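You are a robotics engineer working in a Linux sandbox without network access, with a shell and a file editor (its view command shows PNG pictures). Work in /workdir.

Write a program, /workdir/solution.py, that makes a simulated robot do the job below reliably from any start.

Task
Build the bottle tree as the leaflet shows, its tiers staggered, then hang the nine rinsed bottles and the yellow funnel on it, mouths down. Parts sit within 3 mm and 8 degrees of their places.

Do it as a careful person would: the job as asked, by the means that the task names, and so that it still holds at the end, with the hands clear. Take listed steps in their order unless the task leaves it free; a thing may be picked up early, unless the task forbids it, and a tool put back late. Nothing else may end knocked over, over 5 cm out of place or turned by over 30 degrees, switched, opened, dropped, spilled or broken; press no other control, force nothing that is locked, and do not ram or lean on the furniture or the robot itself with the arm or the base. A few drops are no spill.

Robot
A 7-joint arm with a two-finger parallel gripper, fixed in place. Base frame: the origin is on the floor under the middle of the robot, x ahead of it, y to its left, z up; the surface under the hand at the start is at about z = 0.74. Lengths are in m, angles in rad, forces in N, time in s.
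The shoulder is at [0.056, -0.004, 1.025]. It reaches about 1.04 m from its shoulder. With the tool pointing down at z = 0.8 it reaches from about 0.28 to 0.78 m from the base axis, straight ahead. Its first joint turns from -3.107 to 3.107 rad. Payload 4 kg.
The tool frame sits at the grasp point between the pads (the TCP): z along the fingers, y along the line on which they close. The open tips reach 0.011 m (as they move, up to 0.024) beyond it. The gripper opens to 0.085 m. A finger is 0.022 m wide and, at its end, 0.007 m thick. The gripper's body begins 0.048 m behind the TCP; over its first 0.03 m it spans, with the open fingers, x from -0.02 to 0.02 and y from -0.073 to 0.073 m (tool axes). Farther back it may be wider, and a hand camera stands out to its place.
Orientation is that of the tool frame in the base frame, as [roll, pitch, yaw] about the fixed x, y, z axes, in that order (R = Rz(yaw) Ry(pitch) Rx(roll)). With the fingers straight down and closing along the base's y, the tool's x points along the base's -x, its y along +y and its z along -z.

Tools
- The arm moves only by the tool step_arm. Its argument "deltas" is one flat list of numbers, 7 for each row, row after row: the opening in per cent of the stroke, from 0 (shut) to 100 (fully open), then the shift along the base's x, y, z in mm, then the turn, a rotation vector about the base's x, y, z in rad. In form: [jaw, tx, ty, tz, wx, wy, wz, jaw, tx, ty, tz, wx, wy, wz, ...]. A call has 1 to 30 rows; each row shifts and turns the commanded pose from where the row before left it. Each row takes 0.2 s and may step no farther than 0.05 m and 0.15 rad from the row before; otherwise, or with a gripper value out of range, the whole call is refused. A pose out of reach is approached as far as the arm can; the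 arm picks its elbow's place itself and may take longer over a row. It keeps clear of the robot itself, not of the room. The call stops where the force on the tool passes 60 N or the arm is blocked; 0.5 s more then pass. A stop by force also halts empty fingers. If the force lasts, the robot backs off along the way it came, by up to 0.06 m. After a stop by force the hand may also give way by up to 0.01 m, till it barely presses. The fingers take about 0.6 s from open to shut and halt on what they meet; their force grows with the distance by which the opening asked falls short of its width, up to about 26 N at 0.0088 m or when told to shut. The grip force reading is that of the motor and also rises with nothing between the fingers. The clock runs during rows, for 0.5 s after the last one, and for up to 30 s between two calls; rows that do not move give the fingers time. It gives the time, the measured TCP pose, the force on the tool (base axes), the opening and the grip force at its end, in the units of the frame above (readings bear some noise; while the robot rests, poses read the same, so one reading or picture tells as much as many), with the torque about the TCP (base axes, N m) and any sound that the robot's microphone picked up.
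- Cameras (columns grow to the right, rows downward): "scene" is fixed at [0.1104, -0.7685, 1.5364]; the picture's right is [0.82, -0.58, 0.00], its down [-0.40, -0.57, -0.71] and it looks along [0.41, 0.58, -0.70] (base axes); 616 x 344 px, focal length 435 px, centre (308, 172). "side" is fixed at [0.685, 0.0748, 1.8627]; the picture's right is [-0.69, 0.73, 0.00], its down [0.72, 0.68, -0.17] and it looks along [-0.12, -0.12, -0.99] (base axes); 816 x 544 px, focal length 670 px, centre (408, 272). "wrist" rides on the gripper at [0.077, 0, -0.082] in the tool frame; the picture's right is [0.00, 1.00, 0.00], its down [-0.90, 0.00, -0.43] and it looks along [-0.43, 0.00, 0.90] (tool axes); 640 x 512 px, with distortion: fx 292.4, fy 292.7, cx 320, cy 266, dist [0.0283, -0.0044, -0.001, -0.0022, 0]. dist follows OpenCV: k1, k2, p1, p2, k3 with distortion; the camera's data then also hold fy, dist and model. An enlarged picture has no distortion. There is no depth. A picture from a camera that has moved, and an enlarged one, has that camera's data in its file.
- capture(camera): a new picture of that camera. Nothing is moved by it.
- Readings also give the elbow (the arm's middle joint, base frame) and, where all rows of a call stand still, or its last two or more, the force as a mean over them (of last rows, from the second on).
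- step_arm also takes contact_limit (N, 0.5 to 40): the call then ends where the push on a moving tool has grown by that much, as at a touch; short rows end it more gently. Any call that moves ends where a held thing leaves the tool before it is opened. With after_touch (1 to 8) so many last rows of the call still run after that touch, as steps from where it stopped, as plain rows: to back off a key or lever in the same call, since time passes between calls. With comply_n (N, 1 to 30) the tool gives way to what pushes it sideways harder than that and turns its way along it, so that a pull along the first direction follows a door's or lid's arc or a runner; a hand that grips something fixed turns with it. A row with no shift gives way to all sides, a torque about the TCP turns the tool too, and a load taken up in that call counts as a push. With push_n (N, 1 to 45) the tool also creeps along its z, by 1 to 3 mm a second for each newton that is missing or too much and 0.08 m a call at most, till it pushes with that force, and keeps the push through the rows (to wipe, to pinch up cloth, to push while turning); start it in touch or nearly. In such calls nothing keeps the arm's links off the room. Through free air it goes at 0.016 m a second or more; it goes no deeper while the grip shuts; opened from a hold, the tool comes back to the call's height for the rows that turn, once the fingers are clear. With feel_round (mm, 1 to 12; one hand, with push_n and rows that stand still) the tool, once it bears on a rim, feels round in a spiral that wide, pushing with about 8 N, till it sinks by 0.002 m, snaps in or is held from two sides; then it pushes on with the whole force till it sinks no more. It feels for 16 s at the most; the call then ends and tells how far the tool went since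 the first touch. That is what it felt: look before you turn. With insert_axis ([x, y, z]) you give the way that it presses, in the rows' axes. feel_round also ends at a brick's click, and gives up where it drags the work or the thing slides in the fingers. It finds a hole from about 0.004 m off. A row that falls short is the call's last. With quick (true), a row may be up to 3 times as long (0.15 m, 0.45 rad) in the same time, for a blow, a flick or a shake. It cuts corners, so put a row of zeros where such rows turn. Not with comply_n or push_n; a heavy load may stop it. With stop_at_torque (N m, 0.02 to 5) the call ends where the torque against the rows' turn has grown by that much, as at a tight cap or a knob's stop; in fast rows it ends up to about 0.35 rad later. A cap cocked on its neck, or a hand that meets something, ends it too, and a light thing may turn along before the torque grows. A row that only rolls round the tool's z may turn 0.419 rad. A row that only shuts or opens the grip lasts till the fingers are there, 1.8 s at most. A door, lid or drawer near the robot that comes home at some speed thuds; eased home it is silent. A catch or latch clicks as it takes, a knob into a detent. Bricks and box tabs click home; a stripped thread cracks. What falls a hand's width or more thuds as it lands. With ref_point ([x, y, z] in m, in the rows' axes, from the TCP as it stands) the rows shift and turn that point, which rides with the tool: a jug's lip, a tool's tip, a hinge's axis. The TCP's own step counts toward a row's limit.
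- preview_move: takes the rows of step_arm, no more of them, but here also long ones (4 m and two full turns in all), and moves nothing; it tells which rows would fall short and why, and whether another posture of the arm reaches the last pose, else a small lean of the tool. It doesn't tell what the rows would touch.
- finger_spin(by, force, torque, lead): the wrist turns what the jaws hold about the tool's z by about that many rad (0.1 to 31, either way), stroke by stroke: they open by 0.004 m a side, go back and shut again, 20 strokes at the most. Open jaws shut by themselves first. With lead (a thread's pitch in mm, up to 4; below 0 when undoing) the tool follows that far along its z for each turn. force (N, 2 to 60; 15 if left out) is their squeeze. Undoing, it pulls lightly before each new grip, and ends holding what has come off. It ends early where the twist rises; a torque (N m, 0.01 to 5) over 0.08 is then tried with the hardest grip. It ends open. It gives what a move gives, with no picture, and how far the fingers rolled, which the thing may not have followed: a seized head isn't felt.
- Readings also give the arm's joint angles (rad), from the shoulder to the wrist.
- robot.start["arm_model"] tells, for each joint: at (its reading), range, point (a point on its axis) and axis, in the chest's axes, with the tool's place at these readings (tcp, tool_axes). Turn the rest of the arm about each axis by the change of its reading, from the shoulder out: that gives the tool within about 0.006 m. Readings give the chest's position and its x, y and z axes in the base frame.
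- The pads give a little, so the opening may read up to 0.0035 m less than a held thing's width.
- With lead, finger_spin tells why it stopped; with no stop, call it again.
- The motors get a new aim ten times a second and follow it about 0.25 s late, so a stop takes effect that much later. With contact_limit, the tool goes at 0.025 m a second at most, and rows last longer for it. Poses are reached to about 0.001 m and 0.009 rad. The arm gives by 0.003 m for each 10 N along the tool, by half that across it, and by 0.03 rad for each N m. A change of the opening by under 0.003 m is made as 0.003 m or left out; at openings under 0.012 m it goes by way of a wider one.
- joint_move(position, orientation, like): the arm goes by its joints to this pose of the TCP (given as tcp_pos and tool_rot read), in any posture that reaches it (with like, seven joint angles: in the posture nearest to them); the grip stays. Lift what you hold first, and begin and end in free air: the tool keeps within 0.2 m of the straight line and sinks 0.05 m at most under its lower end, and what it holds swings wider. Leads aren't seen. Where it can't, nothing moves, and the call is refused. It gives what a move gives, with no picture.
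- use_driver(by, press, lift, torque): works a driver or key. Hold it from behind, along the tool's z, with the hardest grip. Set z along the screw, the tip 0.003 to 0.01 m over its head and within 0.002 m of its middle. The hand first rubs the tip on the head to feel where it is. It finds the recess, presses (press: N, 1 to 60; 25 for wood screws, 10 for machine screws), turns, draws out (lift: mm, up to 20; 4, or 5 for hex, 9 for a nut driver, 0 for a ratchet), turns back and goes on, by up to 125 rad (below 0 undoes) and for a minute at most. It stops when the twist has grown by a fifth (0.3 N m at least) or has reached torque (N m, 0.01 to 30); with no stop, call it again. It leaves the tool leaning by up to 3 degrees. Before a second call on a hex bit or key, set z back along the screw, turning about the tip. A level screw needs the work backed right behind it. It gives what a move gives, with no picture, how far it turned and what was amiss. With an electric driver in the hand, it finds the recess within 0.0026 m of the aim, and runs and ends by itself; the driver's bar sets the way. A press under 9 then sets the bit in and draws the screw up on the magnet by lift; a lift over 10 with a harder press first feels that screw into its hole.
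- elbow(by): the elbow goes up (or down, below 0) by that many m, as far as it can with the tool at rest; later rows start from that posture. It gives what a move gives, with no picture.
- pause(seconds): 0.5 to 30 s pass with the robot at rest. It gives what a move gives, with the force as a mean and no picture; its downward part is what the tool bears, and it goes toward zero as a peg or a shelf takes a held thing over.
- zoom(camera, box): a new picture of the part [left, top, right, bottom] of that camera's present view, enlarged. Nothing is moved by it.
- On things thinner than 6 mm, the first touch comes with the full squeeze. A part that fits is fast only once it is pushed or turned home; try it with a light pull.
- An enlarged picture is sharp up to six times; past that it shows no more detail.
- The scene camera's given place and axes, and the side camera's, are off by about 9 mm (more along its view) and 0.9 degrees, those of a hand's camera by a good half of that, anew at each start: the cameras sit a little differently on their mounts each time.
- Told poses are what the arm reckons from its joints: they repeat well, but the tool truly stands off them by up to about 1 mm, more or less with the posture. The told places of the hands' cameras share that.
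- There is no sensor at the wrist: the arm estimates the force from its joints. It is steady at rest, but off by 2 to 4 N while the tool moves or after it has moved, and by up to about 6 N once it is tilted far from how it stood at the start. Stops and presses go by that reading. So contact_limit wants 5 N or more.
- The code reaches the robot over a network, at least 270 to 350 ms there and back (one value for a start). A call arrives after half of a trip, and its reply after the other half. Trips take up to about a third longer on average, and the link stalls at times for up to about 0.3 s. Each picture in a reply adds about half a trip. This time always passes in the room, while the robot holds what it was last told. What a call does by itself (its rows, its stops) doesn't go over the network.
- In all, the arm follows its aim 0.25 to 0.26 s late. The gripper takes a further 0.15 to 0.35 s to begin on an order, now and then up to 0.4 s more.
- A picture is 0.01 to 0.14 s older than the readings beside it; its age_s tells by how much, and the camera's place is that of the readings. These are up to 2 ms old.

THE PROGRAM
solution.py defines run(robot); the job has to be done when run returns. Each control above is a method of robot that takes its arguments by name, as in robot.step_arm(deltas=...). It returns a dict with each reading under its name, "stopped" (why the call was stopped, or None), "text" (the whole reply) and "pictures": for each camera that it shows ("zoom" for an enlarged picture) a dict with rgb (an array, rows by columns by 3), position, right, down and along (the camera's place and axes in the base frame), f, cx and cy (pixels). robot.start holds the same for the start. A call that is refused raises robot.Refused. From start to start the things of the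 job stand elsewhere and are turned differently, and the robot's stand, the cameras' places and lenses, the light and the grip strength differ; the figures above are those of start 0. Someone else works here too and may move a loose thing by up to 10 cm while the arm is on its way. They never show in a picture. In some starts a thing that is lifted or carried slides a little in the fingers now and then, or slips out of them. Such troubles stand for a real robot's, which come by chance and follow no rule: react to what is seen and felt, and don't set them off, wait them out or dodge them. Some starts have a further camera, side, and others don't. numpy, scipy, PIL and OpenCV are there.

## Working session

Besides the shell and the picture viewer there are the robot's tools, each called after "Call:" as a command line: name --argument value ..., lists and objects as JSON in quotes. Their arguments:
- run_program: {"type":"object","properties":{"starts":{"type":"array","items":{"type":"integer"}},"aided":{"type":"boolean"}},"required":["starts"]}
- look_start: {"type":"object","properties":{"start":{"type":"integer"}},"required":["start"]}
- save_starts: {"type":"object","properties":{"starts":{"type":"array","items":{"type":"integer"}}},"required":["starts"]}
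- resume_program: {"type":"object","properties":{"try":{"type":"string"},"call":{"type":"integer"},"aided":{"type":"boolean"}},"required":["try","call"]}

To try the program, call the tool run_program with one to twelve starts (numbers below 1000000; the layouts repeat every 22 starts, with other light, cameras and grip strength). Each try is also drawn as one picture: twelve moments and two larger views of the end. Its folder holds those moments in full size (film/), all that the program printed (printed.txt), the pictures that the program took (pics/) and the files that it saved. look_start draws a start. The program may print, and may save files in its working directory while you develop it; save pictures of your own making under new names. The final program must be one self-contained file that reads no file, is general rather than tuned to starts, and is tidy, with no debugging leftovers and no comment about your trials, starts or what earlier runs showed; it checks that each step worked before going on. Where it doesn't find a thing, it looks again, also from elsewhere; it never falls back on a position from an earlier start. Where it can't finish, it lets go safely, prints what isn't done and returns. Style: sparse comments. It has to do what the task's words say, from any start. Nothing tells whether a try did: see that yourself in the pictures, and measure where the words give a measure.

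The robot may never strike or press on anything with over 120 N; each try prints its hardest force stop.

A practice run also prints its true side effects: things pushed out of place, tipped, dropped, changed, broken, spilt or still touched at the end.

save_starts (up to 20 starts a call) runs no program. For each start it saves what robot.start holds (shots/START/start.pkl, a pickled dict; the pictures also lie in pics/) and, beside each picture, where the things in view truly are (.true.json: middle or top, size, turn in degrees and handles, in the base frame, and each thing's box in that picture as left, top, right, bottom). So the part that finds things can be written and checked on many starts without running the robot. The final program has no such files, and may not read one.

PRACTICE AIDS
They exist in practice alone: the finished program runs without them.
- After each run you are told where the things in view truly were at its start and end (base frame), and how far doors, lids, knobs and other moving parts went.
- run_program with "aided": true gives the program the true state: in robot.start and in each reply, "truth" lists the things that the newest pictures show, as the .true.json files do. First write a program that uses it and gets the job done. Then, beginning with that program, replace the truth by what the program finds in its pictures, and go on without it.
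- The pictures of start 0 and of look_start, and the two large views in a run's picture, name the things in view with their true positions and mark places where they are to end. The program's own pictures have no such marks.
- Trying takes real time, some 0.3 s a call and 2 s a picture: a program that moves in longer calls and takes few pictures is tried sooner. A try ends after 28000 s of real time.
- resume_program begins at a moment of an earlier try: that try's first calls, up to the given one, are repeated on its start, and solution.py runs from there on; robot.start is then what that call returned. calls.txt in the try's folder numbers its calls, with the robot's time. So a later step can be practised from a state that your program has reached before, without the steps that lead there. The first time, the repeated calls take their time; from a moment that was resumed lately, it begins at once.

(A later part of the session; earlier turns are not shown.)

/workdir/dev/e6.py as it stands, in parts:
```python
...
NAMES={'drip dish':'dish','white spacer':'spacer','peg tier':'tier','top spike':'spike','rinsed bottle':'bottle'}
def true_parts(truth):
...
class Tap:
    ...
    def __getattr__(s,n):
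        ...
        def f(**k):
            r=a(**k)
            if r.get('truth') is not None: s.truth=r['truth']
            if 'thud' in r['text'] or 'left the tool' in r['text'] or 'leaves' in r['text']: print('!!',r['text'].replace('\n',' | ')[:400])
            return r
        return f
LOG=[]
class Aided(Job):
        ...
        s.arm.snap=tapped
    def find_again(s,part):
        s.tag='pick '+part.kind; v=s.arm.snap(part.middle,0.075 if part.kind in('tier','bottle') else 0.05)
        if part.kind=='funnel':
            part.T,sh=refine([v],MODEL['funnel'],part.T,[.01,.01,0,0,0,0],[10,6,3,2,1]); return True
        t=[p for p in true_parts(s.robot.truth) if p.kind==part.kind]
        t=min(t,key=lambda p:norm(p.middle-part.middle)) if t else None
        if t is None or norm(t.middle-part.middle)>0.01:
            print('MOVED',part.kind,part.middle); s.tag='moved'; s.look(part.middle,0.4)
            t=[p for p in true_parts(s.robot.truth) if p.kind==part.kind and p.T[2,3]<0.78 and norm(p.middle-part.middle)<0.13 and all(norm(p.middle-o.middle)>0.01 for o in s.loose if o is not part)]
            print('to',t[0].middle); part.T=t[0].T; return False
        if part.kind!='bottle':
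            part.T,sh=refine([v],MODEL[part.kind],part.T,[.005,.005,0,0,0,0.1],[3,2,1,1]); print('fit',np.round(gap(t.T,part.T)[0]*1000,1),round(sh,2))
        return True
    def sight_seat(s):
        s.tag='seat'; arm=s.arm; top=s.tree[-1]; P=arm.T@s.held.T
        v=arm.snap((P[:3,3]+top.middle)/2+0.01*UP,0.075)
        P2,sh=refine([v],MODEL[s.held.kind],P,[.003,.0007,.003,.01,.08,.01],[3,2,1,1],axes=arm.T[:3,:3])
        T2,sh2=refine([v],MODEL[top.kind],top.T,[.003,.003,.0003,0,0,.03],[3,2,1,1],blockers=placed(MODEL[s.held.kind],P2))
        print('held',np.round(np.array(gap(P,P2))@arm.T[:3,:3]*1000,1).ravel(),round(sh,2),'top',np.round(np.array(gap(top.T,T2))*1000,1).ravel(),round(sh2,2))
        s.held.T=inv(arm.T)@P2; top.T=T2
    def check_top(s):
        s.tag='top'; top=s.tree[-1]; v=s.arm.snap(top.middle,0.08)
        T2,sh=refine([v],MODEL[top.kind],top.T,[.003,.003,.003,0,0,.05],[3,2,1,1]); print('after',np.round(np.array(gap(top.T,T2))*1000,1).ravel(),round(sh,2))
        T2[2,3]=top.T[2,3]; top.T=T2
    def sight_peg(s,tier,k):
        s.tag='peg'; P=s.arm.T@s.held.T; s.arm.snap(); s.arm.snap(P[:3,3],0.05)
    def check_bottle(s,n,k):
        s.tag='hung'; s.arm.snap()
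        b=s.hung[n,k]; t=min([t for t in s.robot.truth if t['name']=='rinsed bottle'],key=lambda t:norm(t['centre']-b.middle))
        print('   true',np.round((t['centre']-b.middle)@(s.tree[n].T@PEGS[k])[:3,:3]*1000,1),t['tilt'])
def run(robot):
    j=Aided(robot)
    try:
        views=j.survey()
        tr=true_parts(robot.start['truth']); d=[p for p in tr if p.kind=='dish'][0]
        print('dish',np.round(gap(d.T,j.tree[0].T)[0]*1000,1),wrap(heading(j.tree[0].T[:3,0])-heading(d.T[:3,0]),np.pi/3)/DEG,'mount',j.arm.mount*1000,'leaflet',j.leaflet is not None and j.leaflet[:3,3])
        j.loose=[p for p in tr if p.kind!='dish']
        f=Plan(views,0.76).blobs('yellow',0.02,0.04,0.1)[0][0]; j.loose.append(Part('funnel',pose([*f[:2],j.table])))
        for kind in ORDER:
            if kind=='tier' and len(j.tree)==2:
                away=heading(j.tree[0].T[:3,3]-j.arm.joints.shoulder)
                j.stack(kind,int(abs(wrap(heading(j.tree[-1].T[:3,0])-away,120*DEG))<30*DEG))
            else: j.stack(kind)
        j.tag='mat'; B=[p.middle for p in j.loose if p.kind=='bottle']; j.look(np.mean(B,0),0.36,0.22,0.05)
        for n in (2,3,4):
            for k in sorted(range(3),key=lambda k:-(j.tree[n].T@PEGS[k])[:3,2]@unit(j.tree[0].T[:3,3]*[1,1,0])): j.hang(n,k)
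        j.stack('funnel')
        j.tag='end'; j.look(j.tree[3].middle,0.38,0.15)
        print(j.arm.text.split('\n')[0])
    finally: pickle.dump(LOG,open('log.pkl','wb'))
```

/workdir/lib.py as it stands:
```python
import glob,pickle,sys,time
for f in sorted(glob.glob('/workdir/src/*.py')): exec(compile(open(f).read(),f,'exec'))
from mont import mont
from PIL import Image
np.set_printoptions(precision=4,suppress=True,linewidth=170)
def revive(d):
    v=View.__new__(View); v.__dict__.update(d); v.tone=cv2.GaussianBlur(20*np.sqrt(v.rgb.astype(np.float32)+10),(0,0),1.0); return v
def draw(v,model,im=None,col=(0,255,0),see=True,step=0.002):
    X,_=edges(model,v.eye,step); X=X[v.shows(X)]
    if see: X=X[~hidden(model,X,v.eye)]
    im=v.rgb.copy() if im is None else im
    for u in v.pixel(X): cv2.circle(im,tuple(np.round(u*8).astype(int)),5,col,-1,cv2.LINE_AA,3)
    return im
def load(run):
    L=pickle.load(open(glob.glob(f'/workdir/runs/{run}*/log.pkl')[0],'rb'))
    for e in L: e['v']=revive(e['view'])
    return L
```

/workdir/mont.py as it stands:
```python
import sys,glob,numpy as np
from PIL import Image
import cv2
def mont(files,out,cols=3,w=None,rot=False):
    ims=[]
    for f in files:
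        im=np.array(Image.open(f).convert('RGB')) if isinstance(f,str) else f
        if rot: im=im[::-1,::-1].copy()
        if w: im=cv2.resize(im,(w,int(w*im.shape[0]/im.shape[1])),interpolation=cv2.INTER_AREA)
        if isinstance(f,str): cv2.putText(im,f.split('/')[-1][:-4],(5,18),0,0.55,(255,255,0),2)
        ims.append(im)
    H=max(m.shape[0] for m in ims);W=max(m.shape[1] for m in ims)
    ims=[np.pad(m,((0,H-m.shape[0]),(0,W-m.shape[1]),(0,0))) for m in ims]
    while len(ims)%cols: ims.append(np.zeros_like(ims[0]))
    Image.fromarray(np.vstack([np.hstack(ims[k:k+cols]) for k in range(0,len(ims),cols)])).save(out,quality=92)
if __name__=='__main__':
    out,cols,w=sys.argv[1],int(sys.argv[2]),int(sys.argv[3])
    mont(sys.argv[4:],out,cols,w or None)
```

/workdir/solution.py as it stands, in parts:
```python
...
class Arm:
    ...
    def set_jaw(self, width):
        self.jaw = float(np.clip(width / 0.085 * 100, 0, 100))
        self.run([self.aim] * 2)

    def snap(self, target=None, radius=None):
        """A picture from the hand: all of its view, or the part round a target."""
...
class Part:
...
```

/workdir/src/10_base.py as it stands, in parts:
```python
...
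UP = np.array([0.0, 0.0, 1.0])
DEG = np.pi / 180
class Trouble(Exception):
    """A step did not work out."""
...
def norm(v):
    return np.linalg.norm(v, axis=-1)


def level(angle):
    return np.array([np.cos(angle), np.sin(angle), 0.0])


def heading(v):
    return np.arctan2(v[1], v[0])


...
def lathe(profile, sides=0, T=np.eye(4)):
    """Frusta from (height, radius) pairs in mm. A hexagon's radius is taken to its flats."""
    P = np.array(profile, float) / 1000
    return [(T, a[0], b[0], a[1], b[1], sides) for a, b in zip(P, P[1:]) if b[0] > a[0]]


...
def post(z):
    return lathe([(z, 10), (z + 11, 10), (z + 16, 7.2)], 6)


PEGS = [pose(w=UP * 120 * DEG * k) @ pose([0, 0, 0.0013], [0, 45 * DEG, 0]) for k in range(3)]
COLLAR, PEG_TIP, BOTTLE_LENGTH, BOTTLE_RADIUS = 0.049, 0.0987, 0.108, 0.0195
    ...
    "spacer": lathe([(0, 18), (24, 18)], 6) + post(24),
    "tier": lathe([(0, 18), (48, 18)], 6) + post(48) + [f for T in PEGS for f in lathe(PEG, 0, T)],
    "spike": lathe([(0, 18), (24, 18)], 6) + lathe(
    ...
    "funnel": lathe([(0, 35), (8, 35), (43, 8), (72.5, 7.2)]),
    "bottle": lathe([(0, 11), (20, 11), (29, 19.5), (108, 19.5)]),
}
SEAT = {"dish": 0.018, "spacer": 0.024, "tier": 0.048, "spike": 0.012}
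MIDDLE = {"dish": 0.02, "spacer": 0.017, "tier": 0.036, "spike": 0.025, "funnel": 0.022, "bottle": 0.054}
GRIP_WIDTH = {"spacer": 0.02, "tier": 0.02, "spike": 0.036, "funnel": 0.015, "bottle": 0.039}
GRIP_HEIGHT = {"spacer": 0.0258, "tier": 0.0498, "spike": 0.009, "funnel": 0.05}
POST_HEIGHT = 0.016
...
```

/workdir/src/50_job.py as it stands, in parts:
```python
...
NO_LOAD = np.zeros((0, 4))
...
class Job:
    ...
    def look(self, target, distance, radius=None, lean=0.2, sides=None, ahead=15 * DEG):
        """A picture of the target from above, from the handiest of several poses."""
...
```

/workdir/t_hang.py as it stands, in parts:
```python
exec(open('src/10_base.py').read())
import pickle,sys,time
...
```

View /workdir/pics/a.jpg

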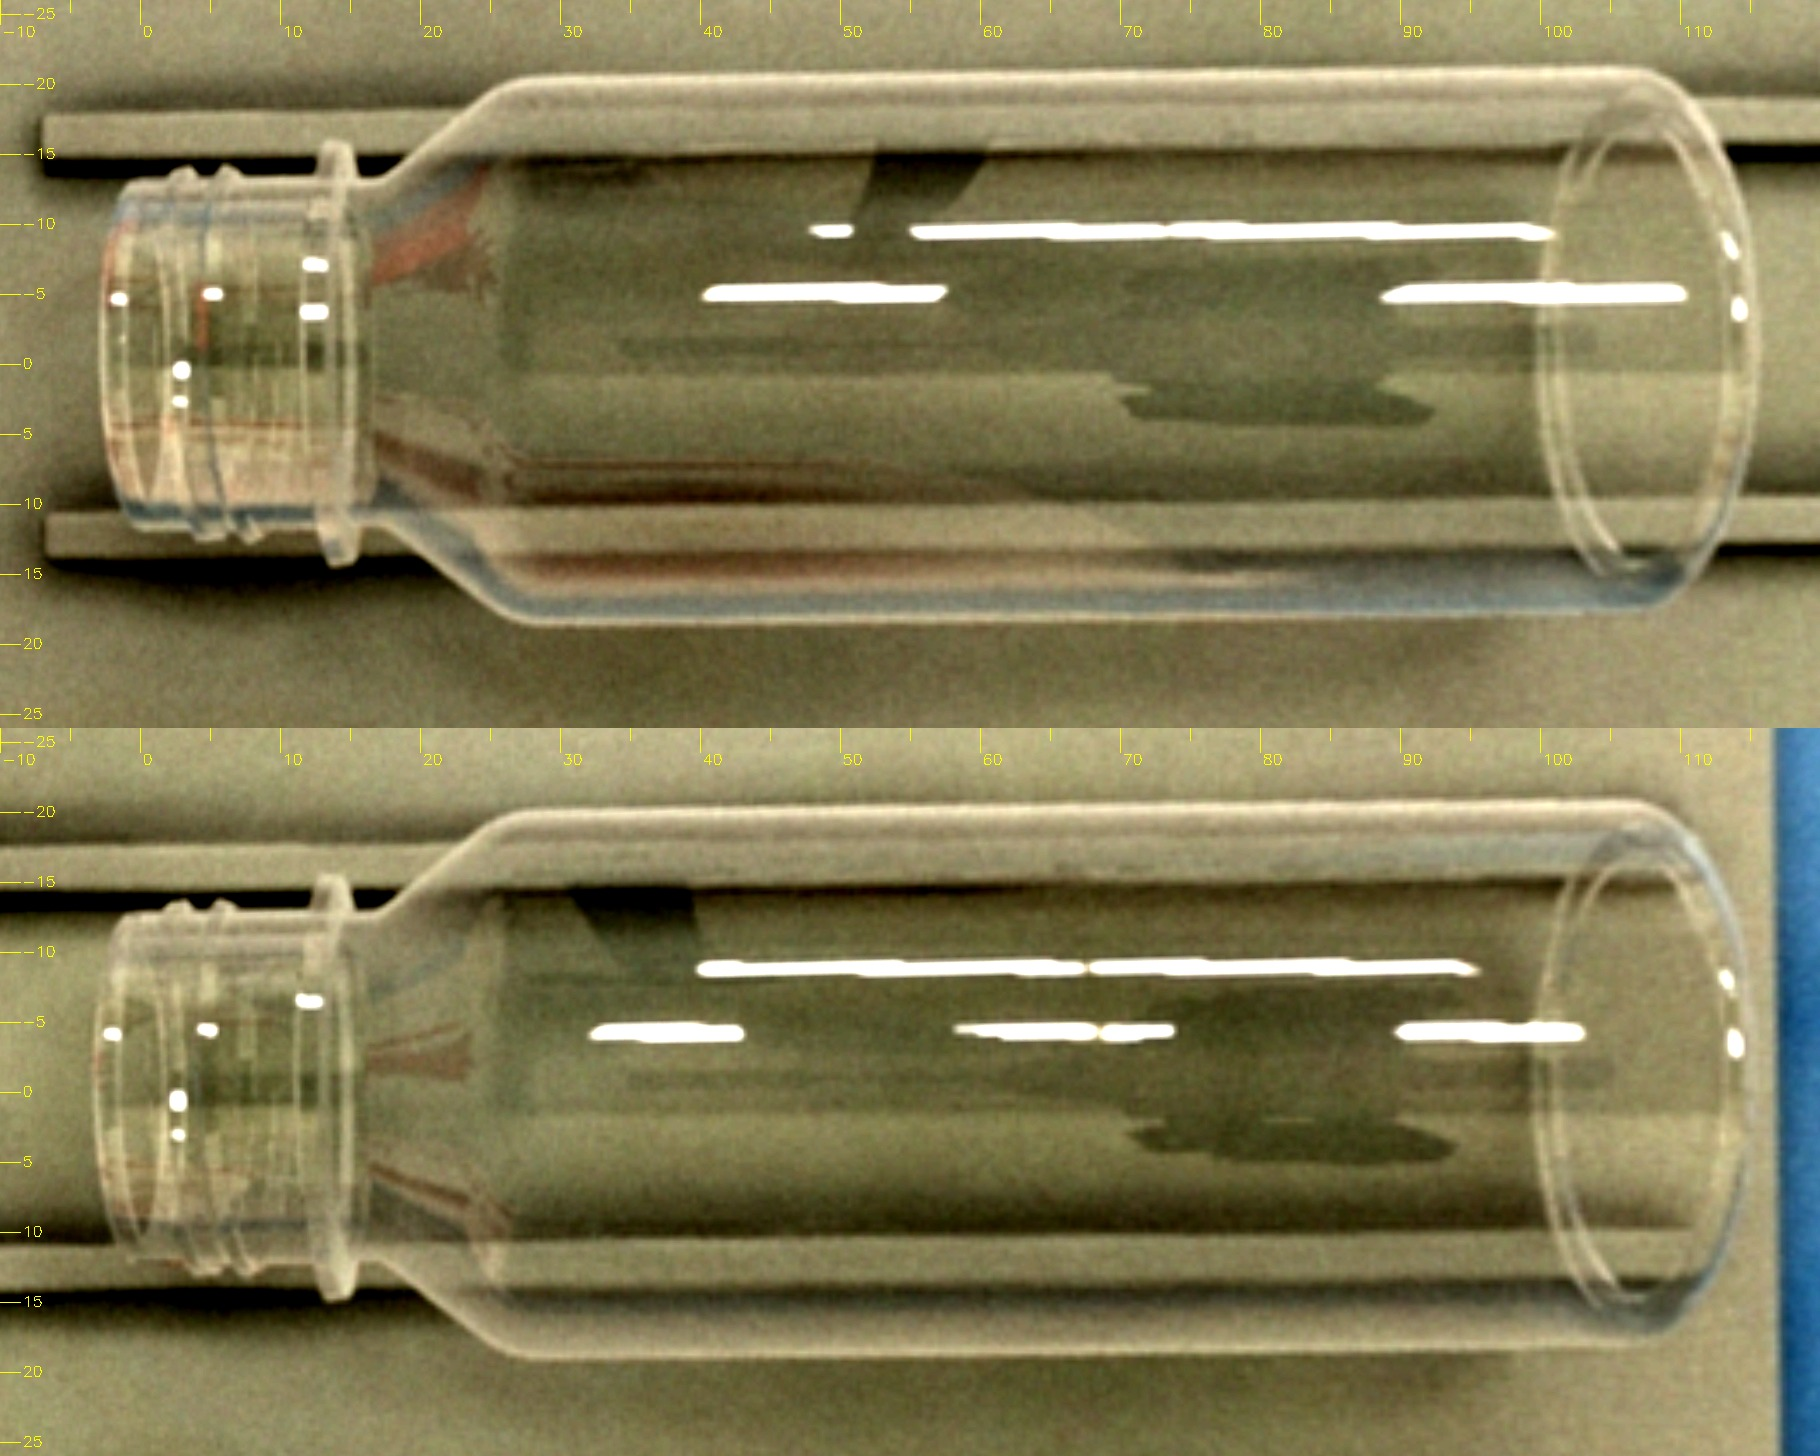

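```bash
cd /workdir && python3 - <<'E'
s=open('src/10_base.py').read()
s=s.replace('lathe([(0, 18), (48, 18)], 6) + post(48)','lathe([(0, 18), (47, 18)], 6) + post(47)')
s=s.replace('"tier": 0.048,','"tier": 0.047,').replace('"tier": 0.0498','"tier": 0.0488').replace('[0, 0, 0.0013]','[0, 0, 0.0003]')
s=s.replace('lathe([(0, 11), (20, 11), (29, 19.5), (108, 19.5)])','lathe([(0, 12.3), (13.7, 12.3), (13.7, 15), (15.7, 15), (15.7, 12.3), (18, 12.3), (27, 19.5),\n                     (105.5, 19.5), (108, 17)])')
open('src/10_base.py','w').write(s)
s=open('src/50_job.py').read()
import re
s=s.replace('print(','self.say(')
open('src/50_job.py','w').write(s)
s=open('dev/e6.py').read()
s=s.replace("print('fit'","s.say('fit'").replace("print('held'","s.say('held'").replace("print('after'","s.say('after'").replace("print('   true'","s.say('   true'")
s=s.replace('''    def find_again(s,part):''','''    def say(s,*a): print(*a,file=NOTES,flush=True)
    def slid(s):
        P=Part(s.held.kind,s.arm.T@s.held.T)
        if s.arm.width<GRIP_WIDTH[P.kind]-0.005:
            print('LOST',P.kind,s.arm.text.split('\\n')[0]); s.held=None; s.arm.load=NO_LOAD; s.arm.set_jaw(0.085); s.tag='lost'
            for d in (0.3,0,-0.4): s.look(0.55*level(heading(s.tree[0].middle)+d)+0.74*UP,0.5)
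            raise Trouble('lost')
        t=[t for t in s.robot.truth if NAMES.get(t['name'])==P.kind]
        if t:
            c=P.T[:3,3]+P.T[:3,2]*{'bottle':.054,'spacer':.02,'spike':.038,'tier':.036}[P.kind]
            t=min(t,key=lambda t:norm(t['centre']-c)); d=t['centre']-c-(P.kind=='tier')*0.0165*level(t['yaw']*DEG)
            tilt=t['tilt']-np.arccos(P.T[2,2]*(-1 if P.kind=='bottle' else 1))/DEG
            (print if norm(d)>0.003 or abs(tilt)>2.5 else s.say)('slid',P.kind,np.round(d@s.arm.T[:3,:3]*1000,1),round(tilt,1),s.arm.width)
    def find_again(s,part):''')
s=s.replace("LOG=[]","LOG=[]; NOTES=open('notes.txt','w')")
s=s.replace("0.01*UP,0.075)\n","0.01*UP,0.075); s.slid()\n")
s=s.replace("s.arm.snap(); s.arm.snap(P[:3,3],0.05)","s.arm.snap(); s.slid(); s.arm.snap(P[:3,3]+0.03*P[:3,2],0.075)")
s=s.replace("        j.loose=[p for p in tr if p.kind!='dish']","""        j.loose=[]
        for t in [robot.start['truth']]+[e['truth'] for e in LOG]:
            j.loose+=[p for p in true_parts(t) if p.kind!='dish' and all(norm(p.middle-o.middle)>0.01 for o in j.loose)]""")
s=s.replace("if 'thud' in r['text'] or 'left the tool' in r['text'] or 'leaves' in r['text']: print('!!',r['text'].replace('\\n',' | ')[:400])",
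 "if 'sound' in r['text'] or r.get('stopped'): print('!!',r.get('stopped'),[l for l in r['text'].split('\\n') if l.split(':')[0] in('time_s','tcp_pos','width') or 'sound' in l])")
s=s.replace("    finally:","    except Trouble as e: print('TROUBLE',e)\n    finally:")
open('dev/e6.py','w').write(s)
E
cat src/*.py dev/e6.py > solution.py
```

```text
(no output)
```

Call:
run_program --starts '[1,2,3,4,5,6]' --aided true

```text
start 1: the program crashed; ended at 46 s after 20 calls; force stops 0; side effects: none; picture: runs/010_start1/film.png
truly, at the start (base frame, m): drip dish middle [0.648, -0.289, 0.757], turned 90.0 degrees; white spacer middle [0.489, -0.218, 0.76], turned -134.0 degrees; peg tier middle [0.398, -0.507, 0.776], turned -92.0 degrees; rinsed bottle middle [0.42, -0.018, 0.763], turned -171.0 degrees; rinsed bottle middle [0.396, 0.12, 0.763], turned -171.0 degrees; rinsed bottle middle [0.488, -0.006, 0.763], turned -171.0 degrees; peg tier middle [0.468, -0.712, 0.776], turned 116.0 degrees; rinsed bottle middle [0.463, 0.132, 0.763], turned -171.0 degrees; rinsed bottle middle [0.556, 0.006, 0.763], turned -171.0 degrees; rinsed bottle middle [0.531, 0.144, 0.763], turned -171.0 degrees; peg tier middle [0.56, -0.532, 0.776], turned -79.0 degrees; rinsed bottle middle [0.624, 0.018, 0.763], turned -171.0 degrees; rinsed bottle middle [0.599, 0.156, 0.763], turned -171.0 degrees; rinsed bottle middle [0.692, 0.03, 0.763], turned -171.0 degrees; white spacer middle [0.382, -0.219, 0.76], turned 74.0 degrees; top spike middle [0.378, -0.337, 0.778], turned -158.0 degrees
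truly, at the end (base frame, m): drip dish middle [0.673, -0.226, 0.757], turned 90.0 degrees; white spacer middle [0.489, -0.218, 0.76], turned -134.0 degrees; peg tier middle [0.398, -0.507, 0.776], turned -92.0 degrees; rinsed bottle middle [0.42, -0.018, 0.763], turned -171.0 degrees; rinsed bottle middle [0.396, 0.12, 0.763], turned -171.0 degrees; rinsed bottle middle [0.488, -0.006, 0.763], turned -171.0 degrees; peg tier middle [0.468, -0.712, 0.776], turned 116.0 degrees; rinsed bottle middle [0.463, 0.132, 0.763], turned -171.0 degrees; rinsed bottle middle [0.556, 0.006, 0.763], turned -171.0 degrees; rinsed bottle middle [0.531, 0.144, 0.763], turned -171.0 degrees; peg tier middle [0.56, -0.532, 0.776], turned -79.0 degrees; rinsed bottle middle [0.624, 0.018, 0.763], turned -171.0 degrees; rinsed bottle middle [0.599, 0.156, 0.763], turned -171.0 degrees; rinsed bottle middle [0.692, 0.03, 0.763], turned -171.0 degrees; white spacer middle [0.382, -0.219, 0.76], turned 74.0 degrees; top spike middle [0.378, -0.337, 0.778], turned -158.0 degrees
dish [1.1 0.8 0.1] 3.8714503363539845 mount [ 6.2862  2.2605  4.202  -6.5173 -1.0522  5.1005] leaflet [ 0.8812 -0.2571  0.8729]
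Traceback (most recent call last):
  File "solution.py", line 1013, in run
    f=Plan(views,0.76).blobs('yellow',0.02,0.04,0.1)[0][0]; j.loose.append(Part('funnel',pose([*f[:2],j.table])))
      ~~~~~~~~~~~~~~~~~~~~~~~~~~~~~~~~~~~~~~~~~~~~~~^^^
IndexError: list index out of range

start 2: the program ran to its end; ended at 528 s after 259 calls; force stops 0; side effects: none; picture: runs/010_start2/film.png
truly, at the start (base frame, m): drip dish middle [0.596, -0.074, 0.757], turned 86.0 degrees; white spacer middle [0.394, -0.139, 0.76], turned 42.0 degrees; peg tier middle [0.481, -0.278, 0.776], turned -97.0 degrees; rinsed bottle middle [0.375, 0.174, 0.763], turned 177.0 degrees; rinsed bottle middle [0.381, 0.314, 0.763], turned 177.0 degrees; rinsed bottle middle [0.444, 0.171, 0.763], turned 177.0 degrees; peg tier middle [0.47, -0.495, 0.776], turned -88.0 degrees; rinsed bottle middle [0.45, 0.311, 0.763], turned 177.0 degrees; rinsed bottle middle [0.513, 0.168, 0.763], turned 177.0 degrees; rinsed bottle middle [0.519, 0.308, 0.763], turned 177.0 degrees; peg tier middle [0.703, -0.334, 0.776], turned 100.0 degrees; rinsed bottle middle [0.582, 0.165, 0.763], turned 177.0 degrees; rinsed bottle middle [0.587, 0.305, 0.763], turned 177.0 degrees; rinsed bottle middle [0.651, 0.162, 0.763], turned 177.0 degrees; white spacer middle [0.4, -0.047, 0.76], turned 175.0 degrees; top spike middle [0.363, -0.216, 0.778], turned 36.0 degrees
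truly, at the end (base frame, m): drip dish middle [0.596, -0.074, 0.757], turned 86.0 degrees; white spacer middle [0.596, -0.074, 0.778], turned 26.0 degrees; peg tier middle [0.595, -0.091, 0.818], turned -94.0 degrees; rinsed bottle middle [0.601, 0.004, 0.898], turned 43.0 degrees; rinsed bottle middle [0.526, -0.108, 0.898], turned -84.0 degrees; rinsed bottle middle [0.662, -0.117, 0.898], turned 37.0 degrees; peg tier middle [0.611, -0.083, 0.865], turned -34.0 degrees; rinsed bottle middle [0.667, -0.04, 0.945], turned 69.0 degrees; rinsed bottle middle [0.532, -0.03, 0.851], turned -105.0 degrees; rinsed bottle middle [0.592, -0.15, 0.947], turned 28.0 degrees; peg tier middle [0.612, -0.066, 0.912], turned 26.0 degrees; rinsed bottle middle [0.591, -0.152, 0.851], turned 42.0 degrees; rinsed bottle middle [0.532, -0.031, 0.946], turned 83.0 degrees; rinsed bottle middle [0.667, -0.04, 0.851], turned -64.0 degrees; white spacer middle [0.596, -0.073, 0.943], turned 146.0 degrees; top spike middle [0.596, -0.073, 0.985], turned 87.0 degrees
dish [-0.2 -0.4  0.6] 0.046784263591080316 mount [ -1.2295  -1.6632 -10.687    3.9029   7.3214  -0.5525] leaflet [ 0.8767 -0.0289  0.8729]
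time_s: 527.6

start 3: the program ran to its end; ended at 66 s after 33 calls; force stops 0; side effects: none; picture: runs/010_start3/film.png
truly, at the start (base frame, m): drip dish middle [0.63, -0.163, 0.757], turned 99.0 degrees; white spacer middle [0.422, -0.036, 0.76], turned -78.0 degrees; peg tier middle [0.478, -0.412, 0.776], turned -90.0 degrees; rinsed bottle middle [0.438, 0.105, 0.763], turned 176.0 degrees; rinsed bottle middle [0.446, 0.245, 0.763], turned 176.0 degrees; rinsed bottle middle [0.506, 0.101, 0.763], turned 176.0 degrees; peg tier middle [0.444, -0.594, 0.776], turned -69.0 degrees; rinsed bottle middle [0.515, 0.241, 0.763], turned 176.0 degrees; rinsed bottle middle [0.575, 0.097, 0.763], turned 176.0 degrees; rinsed bottle middle [0.584, 0.237, 0.763], turned 176.0 degrees; peg tier middle [0.702, -0.398, 0.776], turned -98.0 degrees; rinsed bottle middle [0.644, 0.093, 0.763], turned 176.0 degrees; rinsed bottle middle [0.653, 0.233, 0.763], turned 176.0 degrees; rinsed bottle middle [0.713, 0.089, 0.763], turned 176.0 degrees; white spacer middle [0.413, -0.104, 0.76], turned -39.0 degrees; top spike middle [0.455, -0.296, 0.778], turned 173.0 degrees
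truly, at the end (base frame, m): drip dish middle [0.63, -0.163, 0.757], turned 99.0 degrees; white spacer middle [0.422, -0.036, 0.76], turned -78.0 degrees; peg tier middle [0.478, -0.412, 0.776], turned -90.0 degrees; rinsed bottle middle [0.438, 0.105, 0.763], turned 176.0 degrees; rinsed bottle middle [0.446, 0.245, 0.763], turned 176.0 degrees; rinsed bottle middle [0.506, 0.101, 0.763], turned 176.0 degrees; peg tier middle [0.444, -0.594, 0.776], turned -69.0 degrees; rinsed bottle middle [0.515, 0.241, 0.763], turned 176.0 degrees; rinsed bottle middle [0.575, 0.097, 0.763], turned 176.0 degrees; rinsed bottle middle [0.584, 0.237, 0.763], turned 176.0 degrees; peg tier middle [0.702, -0.398, 0.776], turned -98.0 degrees; rinsed bottle middle [0.644, 0.093, 0.763], turned 176.0 degrees; rinsed bottle middle [0.653, 0.233, 0.763], turned 176.0 degrees; rinsed bottle middle [0.713, 0.089, 0.763], turned 176.0 degrees; white spacer middle [0.433, -0.185, 0.76], turned -41.0 degrees; top spike middle [0.455, -0.296, 0.778], turned 173.0 degrees
dish [ 0.3 -0.6  0.5] -0.38198677890685434 mount [-3.71    7.6907 -4.529  -1.6239  0.9047 -5.8372] leaflet [ 0.9289 -0.0554  0.8729]
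LOST spacer time_s: 54.3
TROUBLE lost

start 4: the program ran to its end; ended at 498 s after 253 calls; force stops 0; side effects: none; picture: runs/010_start4/film.png
truly, at the start (base frame, m): drip dish middle [0.649, -0.16, 0.757], turned 100.0 degrees; white spacer middle [0.47, -0.048, 0.76], turned -57.0 degrees; peg tier middle [0.569, -0.38, 0.776], turned -94.0 degrees; rinsed bottle middle [0.451, 0.135, 0.763], turned 168.0 degrees; rinsed bottle middle [0.479, 0.272, 0.763], turned 168.0 degrees; rinsed bottle middle [0.518, 0.121, 0.763], turned 168.0 degrees; peg tier middle [0.451, -0.55, 0.776], turned 170.0 degrees; rinsed bottle middle [0.547, 0.258, 0.763], turned 168.0 degrees; rinsed bottle middle [0.586, 0.107, 0.763], turned 168.0 degrees; rinsed bottle middle [0.614, 0.244, 0.763], turned 168.0 degrees; peg tier middle [0.743, -0.432, 0.776], turned -89.0 degrees; rinsed bottle middle [0.653, 0.093, 0.763], turned 168.0 degrees; rinsed bottle middle [0.682, 0.23, 0.763], turned 168.0 degrees; rinsed bottle middle [0.721, 0.079, 0.763], turned 168.0 degrees; white spacer middle [0.44, -0.122, 0.76], turned -53.0 degrees; top spike middle [0.422, -0.253, 0.778], turned 102.0 degrees
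truly, at the end (base frame, m): drip dish middle [0.649, -0.16, 0.757], turned 100.0 degrees; white spacer middle [0.649, -0.16, 0.943], turned -80.0 degrees; peg tier middle [0.652, -0.177, 0.818], turned -80.0 degrees; rinsed bottle middle [0.588, -0.209, 0.898], turned -5.0 degrees; rinsed bottle middle [0.723, -0.188, 0.898], turned 23.0 degrees; rinsed bottle middle [0.637, -0.083, 0.898], turned 56.0 degrees; peg tier middle [0.636, -0.171, 0.865], turned -141.0 degrees; rinsed bottle middle [0.709, -0.109, 0.945], turned 40.0 degrees; rinsed bottle middle [0.71, -0.11, 0.851], turned -51.0 degrees; rinsed bottle middle [0.662, -0.237, 0.945], turned -10.0 degrees; peg tier middle [0.653, -0.177, 0.912], turned -80.0 degrees; rinsed bottle middle [0.663, -0.237, 0.851], turned 56.0 degrees; rinsed bottle middle [0.576, -0.134, 0.945], turned 51.0 degrees; rinsed bottle middle [0.576, -0.134, 0.851], turned 71.0 degrees; white spacer middle [0.649, -0.16, 0.778], turned -80.0 degrees; top spike middle [0.649, -0.16, 0.985], turned 160.0 degrees
dish [ 0.8 -0.   1.2] 0.2363945058163472 mount [-5.3003 -3.9468 -3.7373  2.0706  7.0462  2.9397] leaflet [ 0.9082 -0.1213  0.8729]
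time_s: 497.9

start 5: the program ran to its end; ended at 432 s after 221 calls; force stops 0; side effects: none; picture: runs/010_start5/film.png
truly, at the start (base frame, m): drip dish middle [0.667, -0.107, 0.757], turned 71.0 degrees; white spacer middle [0.473, -0.048, 0.76], turned -157.0 degrees; peg tier middle [0.526, -0.353, 0.776], turned -128.0 degrees; rinsed bottle middle [0.518, 0.152, 0.763], turned -169.0 degrees; rinsed bottle middle [0.491, 0.29, 0.763], turned -169.0 degrees; rinsed bottle middle [0.586, 0.165, 0.763], turned -169.0 degrees; peg tier middle [0.584, -0.59, 0.776], turned -60.0 degrees; rinsed bottle middle [0.559, 0.303, 0.763], turned -169.0 degrees; rinsed bottle middle [0.653, 0.179, 0.763], turned -169.0 degrees; rinsed bottle middle [0.627, 0.316, 0.763], turned -169.0 degrees; peg tier middle [0.705, -0.342, 0.776], turned -74.0 degrees; rinsed bottle middle [0.721, 0.192, 0.763], turned -169.0 degrees; rinsed bottle middle [0.695, 0.329, 0.763], turned -169.0 degrees; rinsed bottle middle [0.789, 0.205, 0.763], turned -169.0 degrees; white spacer middle [0.453, 0.02, 0.76], turned 172.0 degrees; top spike middle [0.478, -0.199, 0.778], turned -85.0 degrees
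truly, at the end (base frame, m): drip dish middle [0.667, -0.107, 0.757], turned 71.0 degrees; white spacer middle [0.667, -0.107, 0.778], turned -168.0 degrees; peg tier middle [0.65, -0.111, 0.818], turned -168.0 degrees; rinsed bottle middle [0.719, -0.166, 0.851], turned 41.0 degrees; rinsed bottle middle [0.691, -0.033, 0.851], turned -37.0 degrees; rinsed bottle middle [0.643, -0.18, 0.9], turned 11.0 degrees; peg tier middle [0.678, -0.121, 0.912], turned -49.0 degrees; rinsed bottle middle [0.59, -0.123, 0.851], turned 82.0 degrees; rinsed bottle middle [0.744, -0.092, 0.898], turned 55.0 degrees; rinsed bottle middle [0.718, -0.165, 0.947], turned 6.0 degrees; peg tier middle [0.662, -0.124, 0.865], turned -109.0 degrees; rinsed bottle middle [0.615, -0.049, 0.898], turned 61.0 degrees; rinsed bottle middle [0.692, -0.034, 0.945], turned 28.0 degrees; rinsed bottle middle [0.789, 0.205, 0.763], turned -169.0 degrees; white spacer middle [0.667, -0.108, 0.943], turned -169.0 degrees; top spike middle [0.667, -0.107, 0.985], turned -49.0 degrees
dish [ 0.  -1.   0.7] -0.13319787039203143 mount [-3.2252 -1.495  -0.0838 -0.294   1.5297  0.3014] leaflet [ 0.9738 -0.1232  0.8729]
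TROUBLE a pose is out of reach

start 6: the program crashed; ended at 46 s after 20 calls; force stops 0; side effects: none; picture: runs/010_start6/film.png
truly, at the start (base frame, m): drip dish middle [0.54, 0.386, 0.757], turned -137.0 degrees; white spacer middle [0.332, 0.263, 0.76], turned -168.0 degrees; peg tier middle [0.552, 0.095, 0.776], turned -45.0 degrees; rinsed bottle middle [0.222, 0.424, 0.763], turned -131.0 degrees; rinsed bottle middle [0.115, 0.514, 0.763], turned -131.0 degrees; rinsed bottle middle [0.267, 0.476, 0.763], turned -131.0 degrees; peg tier middle [0.806, 0.049, 0.776], turned -172.0 degrees; rinsed bottle middle [0.159, 0.567, 0.763], turned -131.0 degrees; rinsed bottle middle [0.311, 0.529, 0.763], turned -131.0 degrees; rinsed bottle middle [0.204, 0.619, 0.763], turned -131.0 degrees; peg tier middle [0.747, 0.235, 0.776], turned 46.0 degrees; rinsed bottle middle [0.355, 0.582, 0.763], turned -131.0 degrees; rinsed bottle middle [0.248, 0.672, 0.763], turned -131.0 degrees; rinsed bottle middle [0.4, 0.635, 0.763], turned -131.0 degrees; white spacer middle [0.409, 0.291, 0.76], turned -131.0 degrees; top spike middle [0.673, 0.161, 0.778], turned 13.0 degrees
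truly, at the end (base frame, m): drip dish middle [0.54, 0.386, 0.757], turned -137.0 degrees; white spacer middle [0.332, 0.263, 0.76], turned -168.0 degrees; peg tier middle [0.552, 0.095, 0.776], turned -45.0 degrees; rinsed bottle middle [0.222, 0.424, 0.763], turned -131.0 degrees; rinsed bottle middle [0.115, 0.514, 0.763], turned -131.0 degrees; rinsed bottle middle [0.267, 0.476, 0.763], turned -131.0 degrees; peg tier middle [0.806, 0.049, 0.776], turned -172.0 degrees; rinsed bottle middle [0.159, 0.567, 0.763], turned -131.0 degrees; rinsed bottle middle [0.311, 0.529, 0.763], turned -131.0 degrees; rinsed bottle middle [0.204, 0.619, 0.763], turned -131.0 degrees; peg tier middle [0.747, 0.235, 0.776], turned 46.0 degrees; rinsed bottle middle [0.355, 0.582, 0.763], turned -131.0 degrees; rinsed bottle middle [0.248, 0.672, 0.763], turned -131.0 degrees; rinsed bottle middle [0.4, 0.635, 0.763], turned -131.0 degrees; white spacer middle [0.409, 0.291, 0.76], turned -131.0 degrees; top spike middle [0.673, 0.161, 0.778], turned 13.0 degrees
dish [-0.7 -1.   0.2] 0.3413498595853097 mount [ 2.127   6.2881  3.8242 -0.3128 -2.4447 10.4497] leaflet [0.7575 0.5045 0.8729]
Traceback (most recent call last):
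  File "solution.py", line 1013, in run
    f=Plan(views,0.76).blobs('yellow',0.02,0.04,0.1)[0][0]; j.loose.append(Part('funnel',pose([*f[:2],j.table])))
      ~~~~~~~~~~~~~~~~~~~~~~~~~~~~~~~~~~~~~~~~~~~~~~^^^
IndexError: list index out of range
```

```bash
cd /workdir; cat runs/010_start3/notes.txt; cat runs/010_start3/calls.txt | tail -18 | tr '\n' ';'; cat > t1.py <<'E'
exec(open('lib.py').read())
L=load('010_start3'); M=load('010_start1'); N=load('010_start6')
print([e['tag'] for e in L])
mont([e['v'].rgb for e in M[:9]]+[e['v'].rgb for e in N[:3]]+[e['v'].rgb for e in L[9:13]],'pics/a.jpg',4,450)
for e in M: print([t['centre'] for t in e['truth'] if t['name']=='drip dish'],e['T'][:3,3])
E
python3 t1.py; cat runs/010_start1/calls.txt | tr '\n' ';'; tail -5 runs/010_start5/notes.txt
```

```text
spacer plan 0.03
fit [ 0.5 -0.1  0. ] 0.83
grip 0.0
16 35.3 s zoom;17 39.7 s step_arm;18 40.0 s zoom;19 44.0 s step_arm;20 44.3 s zoom;21 46.0 s step_arm;22 48.0 s step_arm;23 49.8 s step_arm;24 51.3 s step_arm;25 54.3 s step_arm;26 54.7 s zoom;27 56.9 s step_arm;28 60.2 s step_arm;29 60.5 s zoom;30 62.7 s step_arm;31 63.1 s zoom;32 65.5 s step_arm;33 65.8 s zoom;['survey', 'survey', 'survey', 'survey', 'survey', 'survey', 'survey', 'survey', 'survey', 'pick spacer', 'seat', 'lost', 'lost', 'lost']
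[[0.648, -0.289, 0.757]] [0.4377 0.0565 1.2287]
[[0.648, -0.289, 0.757]] [ 0.4028 -0.181   1.2294]
[[0.648, -0.289, 0.757]] [ 0.2308 -0.3767  1.2289]
[[0.648, -0.289, 0.757]] [ 0.5334 -0.2261  1.0157]
[[0.648, -0.289, 0.757]] [ 0.5956 -0.3217  0.9302]
[[0.648, -0.289, 0.757]] [ 0.6408 -0.2099  0.9597]
[[0.673, -0.226, 0.757]] [ 0.6729 -0.2278  0.8285]
[[0.673, -0.226, 0.757]] [ 0.5799 -0.2546  0.8143]
[[0.673, -0.226, 0.757]] [ 0.6168 -0.3446  0.8294]
1 6.9 s step_arm;2 7.3 s zoom;3 10.1 s step_arm;4 10.5 s zoom;5 12.4 s joint_move;6 15.7 s joint_move;7 16.8 s step_arm;8 17.1 s zoom;9 21.2 s step_arm;10 21.5 s zoom;11 25.5 s step_arm;12 25.9 s zoom;13 32.2 s step_arm;14 32.5 s zoom;15 34.8 s step_arm;16 35.2 s zoom;17 39.6 s step_arm;18 40.0 s zoom;19 44.8 s step_arm;20 45.2 s zoom;hang 4 1 roll 135 cost 0.84 tilt 95
slid bottle [-0.6  1.   0.4] -0.0 0.0376
on [-0.3  0.3 -0.4] [-0.4 -0.3  1.3] None
   true [ 8.   0.5 -0.2] 128
bottle plan 57.8
```

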